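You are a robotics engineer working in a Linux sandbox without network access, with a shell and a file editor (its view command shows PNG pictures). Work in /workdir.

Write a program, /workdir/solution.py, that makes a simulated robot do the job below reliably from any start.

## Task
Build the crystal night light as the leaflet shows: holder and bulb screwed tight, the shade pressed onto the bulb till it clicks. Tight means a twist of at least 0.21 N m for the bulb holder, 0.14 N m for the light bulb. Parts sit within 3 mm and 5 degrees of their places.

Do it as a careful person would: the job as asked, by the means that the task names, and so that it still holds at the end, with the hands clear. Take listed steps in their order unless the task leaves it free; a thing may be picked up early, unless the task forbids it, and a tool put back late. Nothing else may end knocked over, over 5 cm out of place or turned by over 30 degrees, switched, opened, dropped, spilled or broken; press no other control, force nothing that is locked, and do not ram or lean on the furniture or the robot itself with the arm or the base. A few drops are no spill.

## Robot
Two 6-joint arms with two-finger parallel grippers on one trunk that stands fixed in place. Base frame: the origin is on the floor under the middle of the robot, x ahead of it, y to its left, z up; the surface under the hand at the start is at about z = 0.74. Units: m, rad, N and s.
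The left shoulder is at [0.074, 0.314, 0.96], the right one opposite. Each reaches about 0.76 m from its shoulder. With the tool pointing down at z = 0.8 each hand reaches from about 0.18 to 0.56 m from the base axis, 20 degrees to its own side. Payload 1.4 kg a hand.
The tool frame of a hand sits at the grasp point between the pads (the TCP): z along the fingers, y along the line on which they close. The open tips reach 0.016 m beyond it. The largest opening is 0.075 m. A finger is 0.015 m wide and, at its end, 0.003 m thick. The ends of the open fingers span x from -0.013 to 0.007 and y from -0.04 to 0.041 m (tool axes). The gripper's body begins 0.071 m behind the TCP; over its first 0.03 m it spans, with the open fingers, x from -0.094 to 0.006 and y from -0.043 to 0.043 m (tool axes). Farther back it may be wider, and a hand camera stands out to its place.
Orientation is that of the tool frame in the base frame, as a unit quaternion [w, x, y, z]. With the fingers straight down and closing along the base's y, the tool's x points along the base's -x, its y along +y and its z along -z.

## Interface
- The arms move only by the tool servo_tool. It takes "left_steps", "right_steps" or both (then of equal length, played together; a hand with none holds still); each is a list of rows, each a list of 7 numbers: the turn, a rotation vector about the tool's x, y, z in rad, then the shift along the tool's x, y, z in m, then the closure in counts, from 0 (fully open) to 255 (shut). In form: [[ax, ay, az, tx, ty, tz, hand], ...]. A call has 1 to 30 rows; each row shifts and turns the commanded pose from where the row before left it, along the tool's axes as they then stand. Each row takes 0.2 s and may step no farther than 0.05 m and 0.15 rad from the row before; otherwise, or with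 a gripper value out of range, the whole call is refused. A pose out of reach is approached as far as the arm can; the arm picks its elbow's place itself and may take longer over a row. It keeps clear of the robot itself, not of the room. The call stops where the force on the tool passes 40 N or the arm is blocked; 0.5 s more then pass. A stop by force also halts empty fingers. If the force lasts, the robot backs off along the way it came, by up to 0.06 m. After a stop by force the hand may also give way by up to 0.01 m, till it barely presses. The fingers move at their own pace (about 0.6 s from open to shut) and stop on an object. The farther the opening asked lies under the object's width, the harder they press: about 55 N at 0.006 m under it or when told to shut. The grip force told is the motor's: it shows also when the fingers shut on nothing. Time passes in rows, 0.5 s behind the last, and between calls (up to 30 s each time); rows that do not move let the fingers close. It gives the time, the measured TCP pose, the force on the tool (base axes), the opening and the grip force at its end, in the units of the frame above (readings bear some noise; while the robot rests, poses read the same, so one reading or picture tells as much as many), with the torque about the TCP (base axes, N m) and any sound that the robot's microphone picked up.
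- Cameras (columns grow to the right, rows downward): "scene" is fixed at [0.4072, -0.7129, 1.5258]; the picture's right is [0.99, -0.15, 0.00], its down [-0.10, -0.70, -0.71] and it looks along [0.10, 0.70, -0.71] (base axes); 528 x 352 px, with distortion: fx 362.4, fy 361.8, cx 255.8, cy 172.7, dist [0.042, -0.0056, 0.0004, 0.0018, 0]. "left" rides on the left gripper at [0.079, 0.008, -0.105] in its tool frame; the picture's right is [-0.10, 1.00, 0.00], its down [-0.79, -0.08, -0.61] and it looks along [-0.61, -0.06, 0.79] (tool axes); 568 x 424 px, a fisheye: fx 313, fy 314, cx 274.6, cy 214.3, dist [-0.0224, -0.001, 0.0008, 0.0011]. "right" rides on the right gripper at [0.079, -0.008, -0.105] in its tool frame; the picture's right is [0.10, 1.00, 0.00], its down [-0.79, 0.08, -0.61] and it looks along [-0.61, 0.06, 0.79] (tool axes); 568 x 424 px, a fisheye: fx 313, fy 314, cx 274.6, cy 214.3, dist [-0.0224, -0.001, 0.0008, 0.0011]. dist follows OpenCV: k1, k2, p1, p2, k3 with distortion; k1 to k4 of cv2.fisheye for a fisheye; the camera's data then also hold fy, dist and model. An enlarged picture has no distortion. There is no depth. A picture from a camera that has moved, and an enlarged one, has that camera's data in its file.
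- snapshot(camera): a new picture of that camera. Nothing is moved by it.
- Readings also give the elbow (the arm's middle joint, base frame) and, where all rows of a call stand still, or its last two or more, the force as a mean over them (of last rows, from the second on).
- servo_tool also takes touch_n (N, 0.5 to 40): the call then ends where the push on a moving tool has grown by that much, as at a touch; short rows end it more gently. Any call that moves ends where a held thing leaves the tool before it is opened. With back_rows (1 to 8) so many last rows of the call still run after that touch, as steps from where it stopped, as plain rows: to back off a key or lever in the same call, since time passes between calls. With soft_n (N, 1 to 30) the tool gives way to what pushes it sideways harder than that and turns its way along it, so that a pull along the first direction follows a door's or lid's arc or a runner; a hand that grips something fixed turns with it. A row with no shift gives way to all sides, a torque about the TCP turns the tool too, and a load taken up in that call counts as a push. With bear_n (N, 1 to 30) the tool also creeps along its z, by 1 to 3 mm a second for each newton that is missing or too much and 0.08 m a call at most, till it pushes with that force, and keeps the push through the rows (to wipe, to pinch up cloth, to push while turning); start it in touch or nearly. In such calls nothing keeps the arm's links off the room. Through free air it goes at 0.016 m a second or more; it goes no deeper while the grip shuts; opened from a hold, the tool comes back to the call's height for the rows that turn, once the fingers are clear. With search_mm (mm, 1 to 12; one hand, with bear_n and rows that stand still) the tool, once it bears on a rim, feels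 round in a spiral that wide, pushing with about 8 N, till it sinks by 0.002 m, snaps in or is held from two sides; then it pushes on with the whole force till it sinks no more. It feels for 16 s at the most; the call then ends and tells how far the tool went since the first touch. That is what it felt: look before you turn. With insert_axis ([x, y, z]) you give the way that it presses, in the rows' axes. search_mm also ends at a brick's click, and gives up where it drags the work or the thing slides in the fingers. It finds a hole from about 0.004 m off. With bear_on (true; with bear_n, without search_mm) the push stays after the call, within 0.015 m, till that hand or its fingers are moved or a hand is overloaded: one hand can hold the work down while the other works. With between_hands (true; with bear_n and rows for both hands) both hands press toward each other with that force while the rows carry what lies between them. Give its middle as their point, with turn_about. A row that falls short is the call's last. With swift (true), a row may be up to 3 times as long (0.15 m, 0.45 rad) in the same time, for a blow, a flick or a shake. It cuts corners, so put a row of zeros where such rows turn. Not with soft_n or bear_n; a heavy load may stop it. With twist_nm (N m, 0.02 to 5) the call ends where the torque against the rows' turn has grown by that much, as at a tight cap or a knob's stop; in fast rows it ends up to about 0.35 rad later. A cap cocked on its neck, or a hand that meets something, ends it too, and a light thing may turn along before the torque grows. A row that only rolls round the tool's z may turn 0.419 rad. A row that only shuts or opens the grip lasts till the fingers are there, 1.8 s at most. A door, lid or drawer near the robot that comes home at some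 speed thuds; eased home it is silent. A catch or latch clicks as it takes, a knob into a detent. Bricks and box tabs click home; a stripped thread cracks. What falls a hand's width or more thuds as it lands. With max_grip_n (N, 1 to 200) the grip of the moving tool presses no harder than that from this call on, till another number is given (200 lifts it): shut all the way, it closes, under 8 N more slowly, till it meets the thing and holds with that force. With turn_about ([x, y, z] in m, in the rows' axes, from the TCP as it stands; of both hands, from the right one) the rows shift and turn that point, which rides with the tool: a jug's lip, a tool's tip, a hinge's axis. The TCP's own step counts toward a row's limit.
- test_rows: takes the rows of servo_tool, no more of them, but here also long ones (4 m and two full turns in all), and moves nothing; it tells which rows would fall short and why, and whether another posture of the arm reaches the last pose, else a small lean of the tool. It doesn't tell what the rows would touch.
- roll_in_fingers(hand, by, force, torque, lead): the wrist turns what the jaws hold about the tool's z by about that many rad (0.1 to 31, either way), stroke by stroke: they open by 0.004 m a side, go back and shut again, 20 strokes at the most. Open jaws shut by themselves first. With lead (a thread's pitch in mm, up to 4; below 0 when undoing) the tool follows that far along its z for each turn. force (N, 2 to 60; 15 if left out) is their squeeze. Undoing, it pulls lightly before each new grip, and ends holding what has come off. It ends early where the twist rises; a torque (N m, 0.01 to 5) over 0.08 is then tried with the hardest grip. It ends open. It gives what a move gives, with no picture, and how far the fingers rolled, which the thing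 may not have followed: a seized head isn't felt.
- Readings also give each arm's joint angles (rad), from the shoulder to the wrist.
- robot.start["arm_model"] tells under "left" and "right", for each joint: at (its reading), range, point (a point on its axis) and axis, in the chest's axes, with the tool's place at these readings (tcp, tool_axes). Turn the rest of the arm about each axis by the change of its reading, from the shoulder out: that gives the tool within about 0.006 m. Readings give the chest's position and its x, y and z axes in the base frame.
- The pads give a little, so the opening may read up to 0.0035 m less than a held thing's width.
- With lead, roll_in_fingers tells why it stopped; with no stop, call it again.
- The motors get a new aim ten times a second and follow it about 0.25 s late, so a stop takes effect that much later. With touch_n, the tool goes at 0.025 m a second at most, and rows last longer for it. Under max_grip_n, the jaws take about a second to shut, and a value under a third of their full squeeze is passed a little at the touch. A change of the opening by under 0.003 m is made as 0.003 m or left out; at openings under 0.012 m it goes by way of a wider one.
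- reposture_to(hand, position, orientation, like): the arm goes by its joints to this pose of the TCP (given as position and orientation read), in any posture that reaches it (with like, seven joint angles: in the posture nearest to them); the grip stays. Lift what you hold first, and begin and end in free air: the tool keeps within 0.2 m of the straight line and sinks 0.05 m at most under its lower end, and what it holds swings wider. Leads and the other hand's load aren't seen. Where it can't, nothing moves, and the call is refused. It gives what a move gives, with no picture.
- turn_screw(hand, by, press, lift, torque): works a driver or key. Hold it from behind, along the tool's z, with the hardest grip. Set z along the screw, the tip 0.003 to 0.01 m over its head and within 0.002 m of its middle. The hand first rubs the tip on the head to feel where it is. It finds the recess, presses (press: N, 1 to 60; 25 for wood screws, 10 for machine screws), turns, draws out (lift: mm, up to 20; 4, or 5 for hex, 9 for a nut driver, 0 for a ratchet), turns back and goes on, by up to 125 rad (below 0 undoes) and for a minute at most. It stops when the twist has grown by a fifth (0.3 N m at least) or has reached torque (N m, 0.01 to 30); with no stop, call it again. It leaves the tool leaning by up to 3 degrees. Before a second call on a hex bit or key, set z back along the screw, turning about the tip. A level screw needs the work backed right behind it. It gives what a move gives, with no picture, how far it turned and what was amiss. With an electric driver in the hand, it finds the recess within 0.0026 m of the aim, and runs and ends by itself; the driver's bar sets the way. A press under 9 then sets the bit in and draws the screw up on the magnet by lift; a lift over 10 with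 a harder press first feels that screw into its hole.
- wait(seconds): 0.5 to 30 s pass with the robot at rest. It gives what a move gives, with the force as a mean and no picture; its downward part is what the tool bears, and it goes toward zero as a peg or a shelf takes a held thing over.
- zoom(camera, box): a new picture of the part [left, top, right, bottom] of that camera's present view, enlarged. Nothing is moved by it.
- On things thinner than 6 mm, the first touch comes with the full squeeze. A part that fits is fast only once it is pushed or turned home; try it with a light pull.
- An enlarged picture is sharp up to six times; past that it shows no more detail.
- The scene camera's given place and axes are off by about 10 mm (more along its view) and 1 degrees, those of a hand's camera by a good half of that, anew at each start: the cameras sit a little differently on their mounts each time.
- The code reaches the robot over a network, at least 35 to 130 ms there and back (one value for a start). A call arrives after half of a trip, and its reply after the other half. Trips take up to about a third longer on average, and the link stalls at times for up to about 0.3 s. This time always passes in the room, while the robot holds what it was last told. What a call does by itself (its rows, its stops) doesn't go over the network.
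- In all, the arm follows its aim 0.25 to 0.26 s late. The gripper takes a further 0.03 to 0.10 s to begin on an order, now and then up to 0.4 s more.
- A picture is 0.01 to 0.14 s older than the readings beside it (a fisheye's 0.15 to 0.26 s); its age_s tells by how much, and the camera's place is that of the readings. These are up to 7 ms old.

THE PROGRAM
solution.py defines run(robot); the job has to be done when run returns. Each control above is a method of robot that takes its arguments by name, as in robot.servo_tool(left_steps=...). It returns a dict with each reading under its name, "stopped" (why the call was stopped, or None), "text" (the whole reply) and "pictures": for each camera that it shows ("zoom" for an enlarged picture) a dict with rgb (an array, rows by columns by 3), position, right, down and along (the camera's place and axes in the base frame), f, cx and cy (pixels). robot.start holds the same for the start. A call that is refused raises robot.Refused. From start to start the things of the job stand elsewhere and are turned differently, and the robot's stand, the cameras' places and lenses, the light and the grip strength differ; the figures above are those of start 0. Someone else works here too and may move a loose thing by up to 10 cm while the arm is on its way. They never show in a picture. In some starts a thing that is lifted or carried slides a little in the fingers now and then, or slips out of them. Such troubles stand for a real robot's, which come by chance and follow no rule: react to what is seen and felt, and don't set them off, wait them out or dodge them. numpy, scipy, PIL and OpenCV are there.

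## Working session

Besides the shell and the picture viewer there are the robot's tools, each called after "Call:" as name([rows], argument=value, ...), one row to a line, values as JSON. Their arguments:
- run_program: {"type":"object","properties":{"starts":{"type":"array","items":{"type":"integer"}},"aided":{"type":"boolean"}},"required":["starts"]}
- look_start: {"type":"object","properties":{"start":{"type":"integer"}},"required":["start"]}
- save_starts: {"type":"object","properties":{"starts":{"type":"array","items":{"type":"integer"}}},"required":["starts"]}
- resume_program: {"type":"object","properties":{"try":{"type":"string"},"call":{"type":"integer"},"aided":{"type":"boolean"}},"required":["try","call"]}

Start 0 reads:
time: 0.0
left_position: [0.2204, 0.5087, 0.9646]
left_orientation: [-0.004, -0.005, 1.0, 0.003]
left_contact_force: [0.2, -0.5, -0.6]
left_torque: [0.03, 0.0, 0.01]
left_gripper_width: 0.0751
left_grasp_force: 0.0
left_joint angles: [-0.791, 0.08, 0.0, 1.805, 1.258, 1.581, -0.78]
left_elbow: [0.089, 0.3289, 1.2231]
right_position: [0.2931, -0.4115, 0.9632]
right_orientation: [-0.011, 0.006, 1.0, -0.004]
right_contact_force: [0.9, 0.5, -0.1]
right_torque: [-0.01, -0.02, -0.01]
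right_gripper_width: 0.0751
right_grasp_force: 0.1
right_joint angles: [-0.375, 0.12, 0.0, 1.77, 1.271, 1.587, -0.363]
right_elbow: [0.108, -0.319, 1.222]
chest position: [-0.0, -0.0, 0.9601]
chest axes: [[1.0, 0.0, 0.0], [0.0, 1.0, 0.0], [0.0, 0.0, 1.0]]
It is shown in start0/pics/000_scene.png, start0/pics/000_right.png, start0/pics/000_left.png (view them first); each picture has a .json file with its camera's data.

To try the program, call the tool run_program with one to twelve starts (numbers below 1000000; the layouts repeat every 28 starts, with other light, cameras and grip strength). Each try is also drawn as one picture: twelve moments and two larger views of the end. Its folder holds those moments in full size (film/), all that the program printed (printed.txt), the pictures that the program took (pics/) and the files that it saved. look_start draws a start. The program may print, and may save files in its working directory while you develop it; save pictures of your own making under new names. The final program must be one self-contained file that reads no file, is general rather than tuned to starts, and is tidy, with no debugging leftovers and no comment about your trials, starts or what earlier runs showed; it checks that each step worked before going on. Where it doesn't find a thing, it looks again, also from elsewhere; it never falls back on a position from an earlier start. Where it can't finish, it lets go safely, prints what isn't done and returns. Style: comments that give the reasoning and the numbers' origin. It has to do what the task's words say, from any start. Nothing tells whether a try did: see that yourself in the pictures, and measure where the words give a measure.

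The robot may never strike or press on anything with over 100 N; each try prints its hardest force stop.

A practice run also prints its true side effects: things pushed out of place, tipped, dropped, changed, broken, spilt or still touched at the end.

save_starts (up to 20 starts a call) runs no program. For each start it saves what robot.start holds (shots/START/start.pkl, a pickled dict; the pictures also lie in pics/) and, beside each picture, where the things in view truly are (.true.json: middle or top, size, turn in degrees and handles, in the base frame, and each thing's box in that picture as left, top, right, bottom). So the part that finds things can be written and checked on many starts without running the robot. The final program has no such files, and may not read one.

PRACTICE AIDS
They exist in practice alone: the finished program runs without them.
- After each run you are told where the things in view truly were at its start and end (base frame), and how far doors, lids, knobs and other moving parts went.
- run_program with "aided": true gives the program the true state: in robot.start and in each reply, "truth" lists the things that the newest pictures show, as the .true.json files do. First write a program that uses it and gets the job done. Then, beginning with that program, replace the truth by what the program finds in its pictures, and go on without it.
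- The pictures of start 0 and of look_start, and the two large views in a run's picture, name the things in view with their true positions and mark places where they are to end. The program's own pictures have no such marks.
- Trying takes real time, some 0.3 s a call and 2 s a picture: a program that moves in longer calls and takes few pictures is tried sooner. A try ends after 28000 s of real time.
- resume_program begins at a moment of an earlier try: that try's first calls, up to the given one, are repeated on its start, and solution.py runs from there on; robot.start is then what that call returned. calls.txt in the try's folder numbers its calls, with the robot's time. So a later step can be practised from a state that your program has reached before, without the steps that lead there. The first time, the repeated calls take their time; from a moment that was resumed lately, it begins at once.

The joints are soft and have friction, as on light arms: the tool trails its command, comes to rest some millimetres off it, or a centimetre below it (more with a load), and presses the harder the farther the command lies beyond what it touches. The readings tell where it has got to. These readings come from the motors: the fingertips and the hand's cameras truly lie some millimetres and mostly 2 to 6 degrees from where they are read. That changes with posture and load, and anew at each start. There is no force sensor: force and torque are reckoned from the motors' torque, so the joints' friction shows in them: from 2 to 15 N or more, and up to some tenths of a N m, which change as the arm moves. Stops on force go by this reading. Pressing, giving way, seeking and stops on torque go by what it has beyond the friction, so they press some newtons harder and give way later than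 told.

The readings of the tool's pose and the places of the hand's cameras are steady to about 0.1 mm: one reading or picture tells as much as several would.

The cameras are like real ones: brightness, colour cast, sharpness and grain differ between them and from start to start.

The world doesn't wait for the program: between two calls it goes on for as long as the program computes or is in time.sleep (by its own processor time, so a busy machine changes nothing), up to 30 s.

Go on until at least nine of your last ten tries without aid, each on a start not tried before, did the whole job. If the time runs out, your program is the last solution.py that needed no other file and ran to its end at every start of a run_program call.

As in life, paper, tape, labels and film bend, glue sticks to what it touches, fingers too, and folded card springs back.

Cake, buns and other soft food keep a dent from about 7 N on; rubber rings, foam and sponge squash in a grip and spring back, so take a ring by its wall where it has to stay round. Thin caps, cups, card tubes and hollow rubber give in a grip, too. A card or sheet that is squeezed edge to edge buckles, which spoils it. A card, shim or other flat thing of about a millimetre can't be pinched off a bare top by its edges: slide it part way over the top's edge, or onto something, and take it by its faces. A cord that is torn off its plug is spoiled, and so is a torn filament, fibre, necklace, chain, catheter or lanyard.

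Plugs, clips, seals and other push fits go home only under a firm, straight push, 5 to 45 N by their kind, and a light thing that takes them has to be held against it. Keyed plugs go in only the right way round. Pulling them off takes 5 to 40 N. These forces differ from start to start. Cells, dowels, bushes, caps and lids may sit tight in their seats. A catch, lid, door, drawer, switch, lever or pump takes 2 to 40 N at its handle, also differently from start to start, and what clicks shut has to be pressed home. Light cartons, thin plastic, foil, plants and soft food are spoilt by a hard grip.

```bash
cd /workdir; ls -laR . | head -50; for f in start0/pics/*.json; do echo $f; cat $f; echo; done; nproc; python3 --version
```

```text
.:
total 16
drwxr-xr-x  4 agent agent 4096 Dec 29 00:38 .
drwxr-xr-x 22 root  root  4096 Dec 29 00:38 ..
drwxr-xr-x  2 agent agent 4096 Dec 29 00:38 pics
drwxr-xr-x  3 agent agent 4096 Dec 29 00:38 start0

./pics:
total 8
drwxr-xr-x 2 agent agent 4096 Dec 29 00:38 .
drwxr-xr-x 4 agent agent 4096 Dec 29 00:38 ..

./start0:
total 12
drwxr-xr-x 3 agent agent 4096 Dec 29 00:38 .
drwxr-xr-x 4 agent agent 4096 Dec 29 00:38 ..
drwxr-xr-x 2 agent agent 4096 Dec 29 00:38 pics

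./start0/pics:
total 916
drwxr-xr-x 2 agent agent   4096 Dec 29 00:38 .
drwxr-xr-x 3 agent agent   4096 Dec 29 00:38 ..
-rw-r--r-- 1 agent agent    274 Jan  1  1970 000_left.json
-rw-r--r-- 1 agent agent 275834 Jan  1  1970 000_left.png
-rw-r--r-- 1 agent agent    276 Jan  1  1970 000_right.json
-rw-r--r-- 1 agent agent 343708 Jan  1  1970 000_right.png
-rw-r--r-- 1 agent agent    274 Jan  1  1970 000_scene.json
-rw-r--r-- 1 agent agent 293958 Jan  1  1970 000_scene.png
start0/pics/000_left.json
{"position": [0.1421, 0.5147, 1.0693], "right": [0.086, 0.9962, 0.0051], "down": [0.7932, -0.0716, 0.6047], "along": [0.6029, -0.0479, -0.7964], "f": 313.0, "cx": 274.6, "cy": 214.3, "fy": 314.0, "dist": [-0.0224, -0.001, 0.0008, 0.0011], "model": "fisheye", "age_s": 0.196}
start0/pics/000_right.json
{"position": [0.2161, -0.4174, 1.0694], "right": [-0.0853, 0.9963, -0.0078], "down": [0.8014, 0.0732, 0.5937], "along": [0.5921, 0.0443, -0.8047], "f": 313.0, "cx": 274.6, "cy": 214.3, "fy": 314.0, "dist": [-0.0224, -0.001, 0.0008, 0.0011], "model": "fisheye", "age_s": 0.198}
start0/pics/000_scene.json
{"position": [0.4072, -0.7129, 1.5258], "right": [0.9892, -0.1465, 0.0], "down": [-0.1033, -0.6976, -0.709], "along": [0.1038, 0.7014, -0.7052], "f": 362.4, "cx": 255.8, "cy": 172.7, "fy": 361.8, "dist": [0.042, -0.0056, 0.0004, 0.0018, 0], "model": "radial", "age_s": 0.11}
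2
Python 3.13.15
```

View /workdir/start0/pics/000_scene.png

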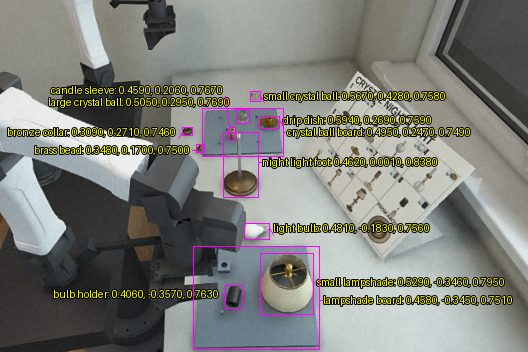

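View /workdir/start0/pics/000_right.png

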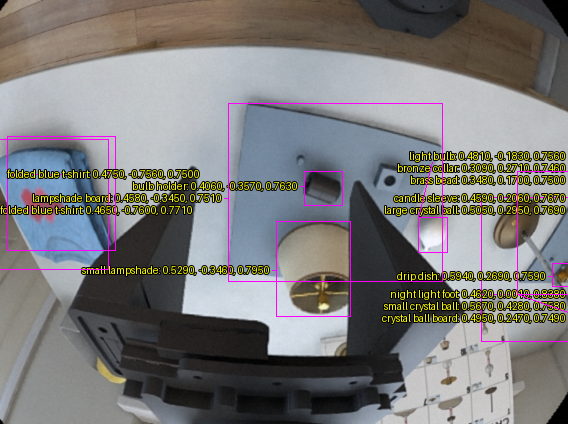

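View /workdir/start0/pics/000_left.png

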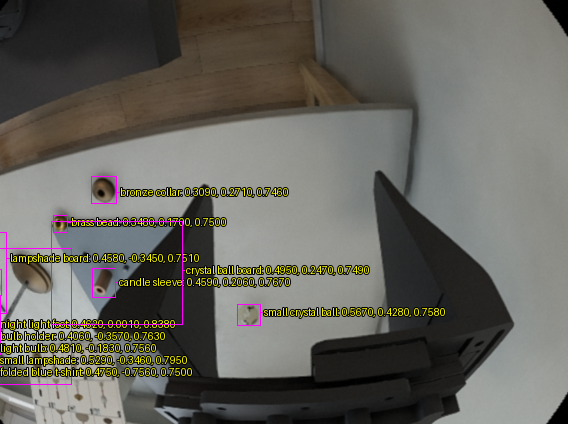

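```bash
cd /workdir; cat > solution.py <<'EOF'
import numpy as np
from PIL import Image
def run(robot):
    print(robot.start.keys())
    for k,v in robot.start.items():
        if k!='pictures': print(k, v)
    boxes={'leaf':[310,60,490,270],'leafa':[320,65,420,165],'leafb':[380,90,480,190],'leafc':[320,130,420,230],'leafd':[350,170,450,270],'foot':[200,120,290,210],'b1':[175,85,295,165],'b2':[190,220,330,350]}
    for n,b in boxes.items():
        r=robot.zoom(camera='scene',box=b)
        p=r['pictures']['zoom']
        print(n,{k:v for k,v in p.items() if k!='rgb'},p['rgb'].shape, r.get('time'))
    print(r.keys()); print(r['text'])
EOF
```

```text
(no output)
```

Call:
run_program(starts=[0], aided=true)

```text
start 0: the program ran to its end; ended at 1 s after 8 calls; force stops 0; side effects: none; picture: runs/001_start0/film.png
truly, at the start (base frame, m): night light foot middle [0.462, 0.001, 0.838], turned -28.0 degrees; bronze collar middle [0.309, 0.271, 0.746], turned 84.0 degrees; large crystal ball middle [0.505, 0.295, 0.769], turned 93.0 degrees; brass bead middle [0.348, 0.17, 0.75], turned -96.0 degrees; small crystal ball middle [0.567, 0.428, 0.758], turned 89.0 degrees; drip dish middle [0.594, 0.269, 0.759], turned 88.0 degrees; candle sleeve middle [0.459, 0.206, 0.767], turned 9.0 degrees; bulb holder middle [0.406, -0.357, 0.763], turned 60.0 degrees; light bulb middle [0.481, -0.183, 0.756], turned -77.0 degrees; small lampshade middle [0.529, -0.346, 0.795], turned -84.0 degrees; lampshade board middle [0.458, -0.345, 0.751], turned -97.0 degrees; folded blue t-shirt middle [0.465, -0.76, 0.771], turned -89.0 degrees; folded blue t-shirt middle [0.475, -0.756, 0.75], turned -91.0 degrees; crystal ball board middle [0.495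, 0.247, 0.749], turned -96.0 degrees
truly, at the end (base frame, m): night light foot middle [0.462, 0.001, 0.838], turned -28.0 degrees; bronze collar middle [0.309, 0.271, 0.746], turned 84.0 degrees; large crystal ball middle [0.505, 0.295, 0.769], turned 93.0 degrees; brass bead middle [0.348, 0.17, 0.75], turned -96.0 degrees; small crystal ball middle [0.567, 0.428, 0.758], turned 89.0 degrees; drip dish middle [0.594, 0.269, 0.759], turned 88.0 degrees; candle sleeve middle [0.459, 0.206, 0.767], turned 9.0 degrees; bulb holder middle [0.406, -0.357, 0.763], turned 60.0 degrees; light bulb middle [0.481, -0.183, 0.756], turned -77.0 degrees; small lampshade middle [0.529, -0.346, 0.795], turned -84.0 degrees; lampshade board middle [0.458, -0.345, 0.751], turned -97.0 degrees; folded blue t-shirt middle [0.465, -0.76, 0.771], turned -89.0 degrees; folded blue t-shirt middle [0.475, -0.756, 0.75], turned -91.0 degrees; crystal ball board middle [0.495, 0.247, 0.749], turned -96.0 degrees
2, 0.0], [-0.9301, 0.367, 0.0174], [-0.0219, -0.0081, -0.9997]], 'slides': [False, False, False, False, False, False, False], 'tcp': [0.2931, -0.4115, 0.0031], 'tool_axes': [[-0.9997, 0.013, 0.0218], [0.0128, 0.9999, -0.0084], [-0.0219, -0.0081, -0.9997]]}}
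leaf {'position': array([ 0.4072, -0.7129,  1.5258]), 'right': array([ 0.9892, -0.1465,  0.    ]), 'down': array([-0.1033, -0.6976, -0.709 ]), 'along': array([ 0.1038,  0.7014, -0.7052]), 'f': 613.1, 'cx': 76.1, 'cy': 190.0, 'age_s': 0.11} (354, 528, 3) None
leafa {'position': array([ 0.4072, -0.7129,  1.5258]), 'right': array([ 0.9892, -0.1465,  0.    ]), 'down': array([-0.1033, -0.6976, -0.709 ]), 'along': array([ 0.1038,  0.7014, -0.7052]), 'f': 1287.7, 'cx': -138.0, 'cy': 381.3, 'age_s': 0.127} (354, 528, 3) None
leafb {'position': array([ 0.4072, -0.7129,  1.5258]), 'right': array([ 0.9892, -0.1465,  0.    ]), 'down': array([-0.1033, -0.6976, -0.709 ]), 'along': array([ 0.1038,  0.7014, -0.7052]), 'f': 1290.9, 'cx': -347.6, 'cy': 292.9, 'age_s': 0.104} (354, 528, 3) None
leafc {'position': array([ 0.4072, -0.7129,  1.5258]), 'right': array([ 0.9892, -0.1465,  0.    ]), 'down': array([-0.1033, -0.6976, -0.709 ]), 'along': array([ 0.1038,  0.7014, -0.7052]), 'f': 1284.6, 'cx': -137.4, 'cy': 151.1, 'age_s': 0.125} (354, 528, 3) None
leafd {'position': array([ 0.4072, -0.7129,  1.5258]), 'right': array([ 0.9892, -0.1465,  0.    ]), 'down': array([-0.1033, -0.6976, -0.709 ]), 'along': array([ 0.1038,  0.7014, -0.7052]), 'f': 1289.8, 'cx': -243.3, 'cy': 9.5, 'age_s': 0.122} (354, 528, 3) None
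foot {'position': array([ 0.4072, -0.7129,  1.5258]), 'right': array([ 0.9892, -0.1465,  0.    ]), 'down': array([-0.1033, -0.6976, -0.709 ]), 'along': array([ 0.1038,  0.7014, -0.7052]), 'f': 1423.8, 'cx': 306.3, 'cy': 207.2, 'age_s': 0.118} (354, 528, 3) None
b1 {'position': array([ 0.4072, -0.7129,  1.5258]), 'right': array([ 0.9892, -0.1465,  0.    ]), 'down': array([-0.1033, -0.6976, -0.709 ]), 'along': array([ 0.1038,  0.7014, -0.7052]), 'f': 1595.3, 'cx': 355.5, 'cy': 387.0, 'age_s': 0.129} (354, 528, 3) None
b2 {'position': array([ 0.4072, -0.7129,  1.5258]), 'right': array([ 0.9892, -0.1465,  0.    ]), 'down': array([-0.1033, -0.6976, -0.709 ]), 'along': array([ 0.1038,  0.7014, -0.7052]), 'f': 998.2, 'cx': 252.6, 'cy': -130.2, 'age_s': 0.126} (354, 528, 3) None
dict_keys(['stopped', 'text', '2.75 times; it has an f, cx and cy of its own', 'truth', 'pictures'])
2.75 times; it has an f, cx and cy of its own
```

Call:
save_starts(starts=[0,1,2,3,4,5,6,7,8,9,10,11,12,13,14,15,16,17,18,19])

```text
shots/0: start.pkl, pics/000_scene.true.json, pics/000_right.true.json, pics/000_left.true.json
shots/1: start.pkl, pics/000_scene.true.json, pics/000_right.true.json, pics/000_left.true.json
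shots/2: start.pkl, pics/000_scene.true.json, pics/000_right.true.json, pics/000_left.true.json
shots/3: start.pkl, pics/000_scene.true.json, pics/000_right.true.json, pics/000_left.true.json
shots/4: start.pkl, pics/000_scene.true.json, pics/000_right.true.json, pics/000_left.true.json
shots/5: start.pkl, pics/000_scene.true.json, pics/000_right.true.json, pics/000_left.true.json
shots/6: start.pkl, pics/000_scene.true.json, pics/000_right.true.json, pics/000_left.true.json
shots/7: start.pkl, pics/000_scene.true.json, pics/000_right.true.json, pics/000_left.true.json
shots/8: start.pkl, pics/000_scene.true.json, pics/000_right.true.json, pics/000_left.true.json
shots/9: start.pkl, pics/000_scene.true.json, pics/000_right.true.json, pics/000_left.true.json
shots/10: start.pkl, pics/000_scene.true.json, pics/000_right.true.json, pics/000_left.true.json
shots/11: start.pkl, pics/000_scene.true.json, pics/000_right.true.json, pics/000_left.true.json
shots/12: start.pkl, pics/000_scene.true.json, pics/000_right.true.json, pics/000_left.true.json
shots/13: start.pkl, pics/000_scene.true.json, pics/000_right.true.json, pics/000_left.true.json
shots/14: start.pkl, pics/000_scene.true.json, pics/000_right.true.json, pics/000_left.true.json
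shots/15: start.pkl, pics/000_scene.true.json, pics/000_right.true.json, pics/000_left.true.json
shots/16: start.pkl, pics/000_scene.true.json, pics/000_right.true.json, pics/000_left.true.json
shots/17: start.pkl, pics/000_scene.true.json, pics/000_right.true.json, pics/000_left.true.json
shots/18: start.pkl, pics/000_scene.true.json, pics/000_right.true.json, pics/000_left.true.json
shots/19: start.pkl, pics/000_scene.true.json, pics/000_right.true.json, pics/000_left.true.json
```

```bash
cd /workdir; ls -R runs/001_start0 | head -60; cat runs/001_start0/printed.txt | cut -c1-3000; cat shots/0/pics/000_scene.true.json; ls shots/0/pics
```

```text
runs/001_start0:
calls.txt
film
film.png
pics
printed.txt
solution.py

runs/001_start0/film:
00_0s.png
01_0s.png
02_0s.png
03_0s.png
04_0s.png
05_0s.png
06_1s.png
07_1s.png
08_1s.png
09_1s.png
10_1s.png
11_1s.png

runs/001_start0/pics:
000_left.json
000_left.png
000_right.json
000_right.png
000_scene.json
000_scene.png
001_zoom.json
001_zoom.png
002_zoom.json
002_zoom.png
003_zoom.json
003_zoom.png
004_zoom.json
004_zoom.png
005_zoom.json
005_zoom.png
006_zoom.json
006_zoom.png
007_zoom.json
007_zoom.png
008_zoom.json
008_zoom.png
dict_keys(['stopped', 'text', 'time', 'left_position', 'left_orientation', 'left_contact_force', 'left_torque', 'left_gripper_width', 'left_grasp_force', 'left_joint angles', 'left_elbow', 'right_position', 'right_orientation', 'right_contact_force', 'right_torque', 'right_gripper_width', 'right_grasp_force', 'right_joint angles', 'right_elbow', 'chest position', 'chest axes', 'truth', 'pictures', 'arm_model'])
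stopped None
text time: 0.0
left_position: [0.2204, 0.5087, 0.9646]
left_orientation: [-0.004, -0.005, 1.0, 0.003]
left_contact_force: [0.2, -0.5, -0.6]
left_torque: [0.03, 0.0, 0.01]
left_gripper_width: 0.0751
left_grasp_force: 0.0
left_joint angles: [-0.791, 0.08, 0.0, 1.805, 1.258, 1.581, -0.78]
left_elbow: [0.089, 0.3289, 1.2231]
right_position: [0.2931, -0.4115, 0.9632]
right_orientation: [-0.011, 0.006, 1.0, -0.004]
right_contact_force: [0.9, 0.5, -0.1]
right_torque: [-0.01, -0.02, -0.01]
right_gripper_width: 0.0751
right_grasp_force: 0.1
right_joint angles: [-0.375, 0.12, 0.0, 1.77, 1.271, 1.587, -0.363]
right_elbow: [0.108, -0.319, 1.222]
chest position: [-0.0, -0.0, 0.9601]
chest axes: [[1.0, 0.0, 0.0], [0.0, 1.0, 0.0], [0.0, 0.0, 1.0]]
time 0.0
left_position [0.2204, 0.5087, 0.9646]
left_orientation [-0.004, -0.005, 1.0, 0.003]
left_contact_force [0.2, -0.5, -0.6]
left_torque [0.03, 0.0, 0.01]
left_gripper_width 0.0751
left_grasp_force 0.0
left_joint angles [-0.791, 0.08, 0.0, 1.805, 1.258, 1.581, -0.78]
left_elbow [0.089, 0.3289, 1.2231]
right_position [0.2931, -0.4115, 0.9632]
right_orientation [-0.011, 0.006, 1.0, -0.004]
right_contact_force [0.9, 0.5, -0.1]
right_torque [-0.01, -0.02, -0.01]
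right_gripper_width 0.0751
right_grasp_force 0.1
right_joint angles [-0.375, 0.12, 0.0, 1.77, 1.271, 1.587, -0.363]
right_elbow [0.108, -0.319, 1.222]
chest position [-0.0, -0.0, 0.9601]
chest axes [[1.0, 0.0, 0.0], [0.0, 1.0, 0.0], [0.0, 0.0, 1.0]]
truth [{'name': 'night light foot', 'centre': [0.462, 0.001, 0.838], 'size': [0.104, 0.104, 0.196], 'yaw': -28.0, 'tilt': 0, 'foot_top_z': [0.74, 0.936]}, {'name': 'bronze collar', 'centre': [0.309, 0.271, 0.746], 'size': [0.034, 0.034, 0.012], 'yaw': 84.0, 'tilt': 0, 'foot_top_z': [0.74, 0.752]}, {'name': 'large crystal ball', 'centre': [0.505, 0.295, 0.769], 'size': [0.046, 0.046, 0.042], 'yaw': 93.0, 'tilt': 0, 'foot_top_z': [0.748, 0.79]}, {'name': 'brass bead', 'centre': [0.348, 0.17, 0.75], 'size': [0.024, 0.024, 0.012], 'yaw': -96.0, 'tilt': 32, 'foot_top_z': [0.738, 0.761]}, {'name': 'small crystal ball', 'centre': [0.567, 0.428, 0.758], 'size': [0.037, 0.037, 0.033], 'yaw': 89.0, 'tilt': 59, 'foot_top_z': [0.732, 0.785]}, {'name': 'drip dish', 'centre': [0.594, 0.269, 0.759], 'size': [0.068, 0.068, 0.022], 'yaw': 88.0, 'tilt': 0, 'foot_top_z': [0.748, 0.77]}, {'name': 'candle sleeve', 'centre': [0.459, 0.206, 0.767], 'size': [0.022, 0.022, 0.038], 'yaw': 9.0, 'tilt': 0, 'foot_top_z': [0.748, 0.786]}, {'name': 'bulb holder', 'centre': [0.406, -0.357, 0.763], 'size': [0.03, 0.03, 0.038], 'yaw': 60.0, 'tilt': 90, 'foot_top_z': [0.748, 0.778]}, {'name': 'light bulb', 'centre': [0.481, -0.183, 0.756], 'size': [0.042, 0.04, 0.07], 'yaw': -77.0, 'tilt': 73, 'foot_top_z': [0.727, 0.785]}, {'name': 'small lampshade', 'centre': [0.529, -0.346, 0.795], 'size': [0.123, 0.123, 0.094], 'yaw': -84.0, 'tilt': 0, 'foot_top_z': [0.748, 0.842]}, {'name': 'lampshade board', 'centre': [0.458, -0.345, 0.751], 'size': [0.24, 0.26, 0.022],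 'yaw': -97.0, 'tilt': 0, 'foot_top_z': [0.74, 0.762]}, {'name': 'folded blue t-shirt', 'centre': [0.465, -0.76, 0.771], 'size': [0.189, 0.229, 0.021], 'yaw': -89.0, 'tilt': 0, 'foot_top_z': [0.761, 0.782]}, {'name': 'folded blue t-shirt', 'centre': [0.475, -0.756, 0.75], 'size': [0.189, 0.229, 0.021], 'yaw': -91.0, 'tilt': 0, 'foot_top_z': [0.738, 0.762]}, {'name': 'crystal ball board', 'centre': [0.495, 0.247, 0.749], 'size': [0.24, 0.26, 0.018], 'yaw': -96.0, 'tilt': 0, 'foot_top_z': [0.74, 0.758]}]
arm_model {'left': {'at': [-0.79046, 0.08046, 0.0, 1.80432, 1.25786, 1.58197, -0.77929], 'range': [[-2.58309, 3.01942], [-1.53589, 2.05949], [0.0, 0.0], [0.03491, 3.05433], [-1.53589, 1.53589], [0.03491, 3.10669], [-2.05949, 2.05949]], 'point': [[0.06, 0.3, -0.0409], [0.0741, 0.3142, 0.0], [0.0741, 0.3142, 0.0], [0.089, 0.3293, 0.2631], [0.266, 0.508, 0.2446], [0.2937, 0.5361, 0.1705], [0.2656, 0.5083, 0.1353]], 'axis': [[0.0, 0.0, -1.0], [-0.7107, 0.7035, 0.0], [0.0, 0.0, 0.0], [-0.7107, 0.7035, 0.0], [-0.7107, 0.7035, 0.0], [0.7035, 0.7107, -0.001], [0.0087, -0.0072, 0.9999]], 'slides': [False, False, False, False, False, False, False], 'tcp': [0.2205, 0.5087, 0.0047], 'tool_axes': [[-0.9999, -0.0112, 0.0086], [-0.0111, 0.9999, 0.0073], [-0.0087, 0.0072, -0.9999]]}, 'right': {'at': [-0.37577, 0.1199, 0.0, 1.76924, 1.2699, 1.58633, -0.36285], 'range': [[-2.58309, 3.01942], [-1.53589, 2.05949], [0.0, 0.0], [0.03491, 3.05433], [-1.53589, 1.53589], [0.03491, 3.10669], [-2.05949, 2.05949]], 'point': [[0.06, -0.3, -0.0409], [0.0786, -0.3073, 0.0], [0.0786, -0.3073, 0.0], [0.108, -0.3189, 0.2621], [0.3419, -0.4112, 0.2424], [0.3774, -0.4253, 0.1677], [0.3399, -0.4111, 0.1331]], 'axis': [[0.0, 0.0, 1.0], [0.3671, 0.9302, 0.0], [0.0, 0.0, 0.0], [0.3671, 0.9302, 0.0], [0.3671, 0.9302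, 0.0], [-0.9301, 0.367, 0.0174], [-0.0219, -0.0081, -0.9997]], 'slides': [False, False, False, False, False, False, False], 'tcp': [0.2931, -0.4115, 0.0031], 'tool_axes': [[-0.9997, 0.013, 0.0218], [0.0128, 0.9999, -0.0084], [-0.0219, -0.0081, -0.9997]]}}
leaf {'position': array([ 0.4072, -0.7129,  1.5258]), 'right': array([ 0.9892, -0.1465,  0.    ]), 'down': array([-0.1033, -0.6976, -0.709 ]), 'along': array([ 0.1038,  0.7014, -0.7052]), 'f': 613.1, 'cx': 76.1, 'cy': 190.0, 'age_s': 0.11} (354, 528, 3) None
leafa {'position': array([ 0.4072, -0.7129,  1.5258]), 'right': array([ 0.9892, -0.1465,  0.    ]), 'down': array([-0.1033, -0.6976, -0.709 ]), 'along': array([ 0.1038,  0.7014, -0.7052]), 'f': 1287.7, 'cx': -138.0, 'cy': 381.3, 'age_s': 0.127} (354, 528, 3) None
leafb {'position': array([ 0.4072, -0.7129,  1.5258]), 'right': array([ 0.9892, -0.1465,  0.    ]), 'down': array([-0.1033, -0.6976, -0.709 ]), 'along': array([ 0.1038,  0.7014, -0.7052]), 'f': 1290.9, 'cx': -347.6, 'cy': 292.9, 'age_s': 0.104} (354, 528, 3) None
leafc {'position': array([ 0.4072, -0.7129,  1.5258]), 'right': array([ 0.9892, -0.1465,  0.    ]), 'down': array([-0.1033, -0.6976, -0.709 ]), 'along': array([ 0.1038,  0.7014, -0.7052]), 'f': 1284.6, 'cx': -137.4, 'cy': 151.1, 'age_s': 0.125} (354, 528, 3) None
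leafd {'position': array([ 0.4072, -0.7129,  1.5258]), 'right': array([ 0.9892, -0.1465,  0.    ]), 'down': array([-0.1033, -0.6976, -0.709 ]), 'along': array([ 0.1038,  0.7014, -0.7052]), 'f': 1289.8, 'cx': -243.3, 'cy': 9.5, 'age_s': 0.122} (354, 528, 3) None
foot {'position': array([ 0.4072, -0.7129,  1.5258]), 'right': array([ 0.9892, -0.1465,  0.    ]), 'down': array([-0.1033, -0.6976, -0.709 ]), 'along': array([ 0.1038,  0.7014, -0.7052]), 'f': 1423.8, 'cx': 306.3, 'cy': 207.2, 'age_s': 0.118} (354, 528, 3) None
b1 {'position': array([ 0.4072, -0.7129,  1.5258]), 'right': array([ 0.9892, -0.1465,  0.    ]), 'down': array([-0.1033, -0.6976, -0.709 ]), 'along': array([ 0.1038,  0.7014, -0.7052]), 'f': 1595.3, 'cx': 355.5, 'cy': 387.0, 'age_s': 0.129} (354, 528, 3) None
b2 {'position': array([ 0.4072, -0.7129,  1.5258]), 'right': array([ 0.9892, -0.1465,  0.    ]), 'down': array([-0.1033, -0.6976, -0.709 ]), 'along': array([ 0.1038,  0.7014, -0.7052]), 'f': 998.2, 'cx': 252.6, 'cy': -130.2, 'age_s': 0.126} (354, 528, 3) None
dict_keys(['stopped', 'text', '2.75 times; it has an f, cx and cy of its own', 'truth', 'pictures'])
2.75 times; it has an f, cx and cy of its own
{"time_s": 0.0, "things": [{"name": "night light foot", "centre": [0.462, 0.001, 0.838], "size": [0.104, 0.104, 0.196], "yaw": -28.0, "tilt": 0, "foot_top_z": [0.74, 0.936], "box": [223, 132, 258, 197]}, {"name": "bronze collar", "centre": [0.309, 0.271, 0.746], "size": [0.034, 0.034, 0.012], "yaw": 84.0, "tilt": 0, "foot_top_z": [0.74, 0.752], "box": [182, 127, 192, 135]}, {"name": "large crystal ball", "centre": [0.505, 0.295, 0.769], "size": [0.046, 0.046, 0.042], "yaw": 93.0, "tilt": 0, "foot_top_z": [0.748, 0.79], "box": [236, 109, 249, 123]}, {"name": "brass bead", "centre": [0.348, 0.17, 0.75], "size":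 [0.024, 0.024, 0.012], "yaw": -96.0, "tilt": 32, "foot_top_z": [0.738, 0.761], "box": [196, 144, 204, 152]}, {"name": "small crystal ball", "centre": [0.567, 0.428, 0.758], "size": [0.037, 0.037, 0.033], "yaw": 89.0, "tilt": 59, "foot_top_z": [0.732, 0.785], "box": [250, 91, 260, 101]}, {"name": "drip dish", "centre": [0.594, 0.269, 0.759], "size": [0.068, 0.068, 0.022], "yaw": 88.0, "tilt": 0, "foot_top_z": [0.748, 0.77], "box": [259, 116, 279, 128]}, {"name": "candle sleeve", "centre": [0.459, 0.206, 0.767], "size": [0.022, 0.022, 0.038], "yaw": 9.0, "tilt": 0, "foot_top_z": [0.748, 0.786], "box": [229, 127, 235, 140]}, {"name": "bulb holder", "centre": [0.406, -0.357, 0.763], "size": [0.03, 0.03, 0.038], "yaw": 60.0, "tilt": 90, "foot_top_z": [0.748, 0.778], "box": [225, 285, 242, 308]}, {"name": "light bulb", "centre": [0.481, -0.183, 0.756], "size": [0.042, 0.04, 0.07], "yaw": -77.0, "tilt": 73, "foot_top_z": [0.727, 0.785], "box": [244, 223, 269, 239]}, {"name": "small lampshade", "centre": [0.529, -0.346, 0.795], "size": [0.123, 0.123, 0.094], "yaw": -84.0, "tilt": 0, "foot_top_z": [0.748, 0.842], "box": [260, 253, 313, 314]}, {"name": "lampshade board", "centre": [0.458, -0.345, 0.751], "size": [0.24, 0.26, 0.022], "yaw": -97.0, "tilt": 0, "foot_top_z": [0.74, 0.762], "box": [193, 246, 319, 349]}, {"name": "folded blue t-shirt", "centre": [0.465, -0.76, 0.771], "size": [0.189, 0.229, 0.021], "yaw": -89.0, "tilt": 0, "foot_top_z": [0.761, 0.782]}, {"name": "folded blue t-shirt", "centre": [0.475, -0.756, 0.75], "size": [0.189, 0.229, 0.021], "yaw": -91.0, "tilt": 0, "foot_top_z": [0.738, 0.762]}, {"name": "crystal ball board", "centre": [0.495, 0.247, 0.749], "size": [0.24, 0.26, 0.018], "yaw": -96.0, "tilt": 0, "foot_top_z": [0.74, 0.758], "box": [202, 108, 283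, 156]}]}000_left.json
000_left.png
000_left.true.json
000_right.json
000_right.png
000_right.true.json
000_scene.json
000_scene.png
000_scene.true.json
```

```bash
cd /workdir; cat > mont.py <<'EOF'
import sys
from PIL import Image, ImageDraw
def mont(files,out,cols=2,scale=1.0,label=True):
    ims=[Image.open(f).convert('RGB') for f in files]
    w=int(max(i.width for i in ims)*scale);h=int(max(i.height for i in ims)*scale)
    rows=(len(ims)+cols-1)//cols
    M=Image.new('RGB',(w*cols,h*rows))
    for k,(i,f) in enumerate(zip(ims,files)):
        i=i.resize((int(i.width*scale),int(i.height*scale)),Image.LANCZOS)
        if label: ImageDraw.Draw(i).text((3,3),'/'.join(f.split('/')[-3:]),fill=(255,255,0))
        M.paste(i,((k%cols)*w,(k//cols)*h))
    M.save(out)
if __name__=='__main__':
    mont(sys.argv[4:],sys.argv[1],int(sys.argv[2]),float(sys.argv[3]))
EOF
mkdir -p v; python3 mont.py v/a.png 2 1.5 runs/001_start0/pics/00[2345]_zoom.png;  python3 mont.py v/b.png 2 1.5 runs/001_start0/pics/00[1678]_zoom.png
```

```text
(no output)
```

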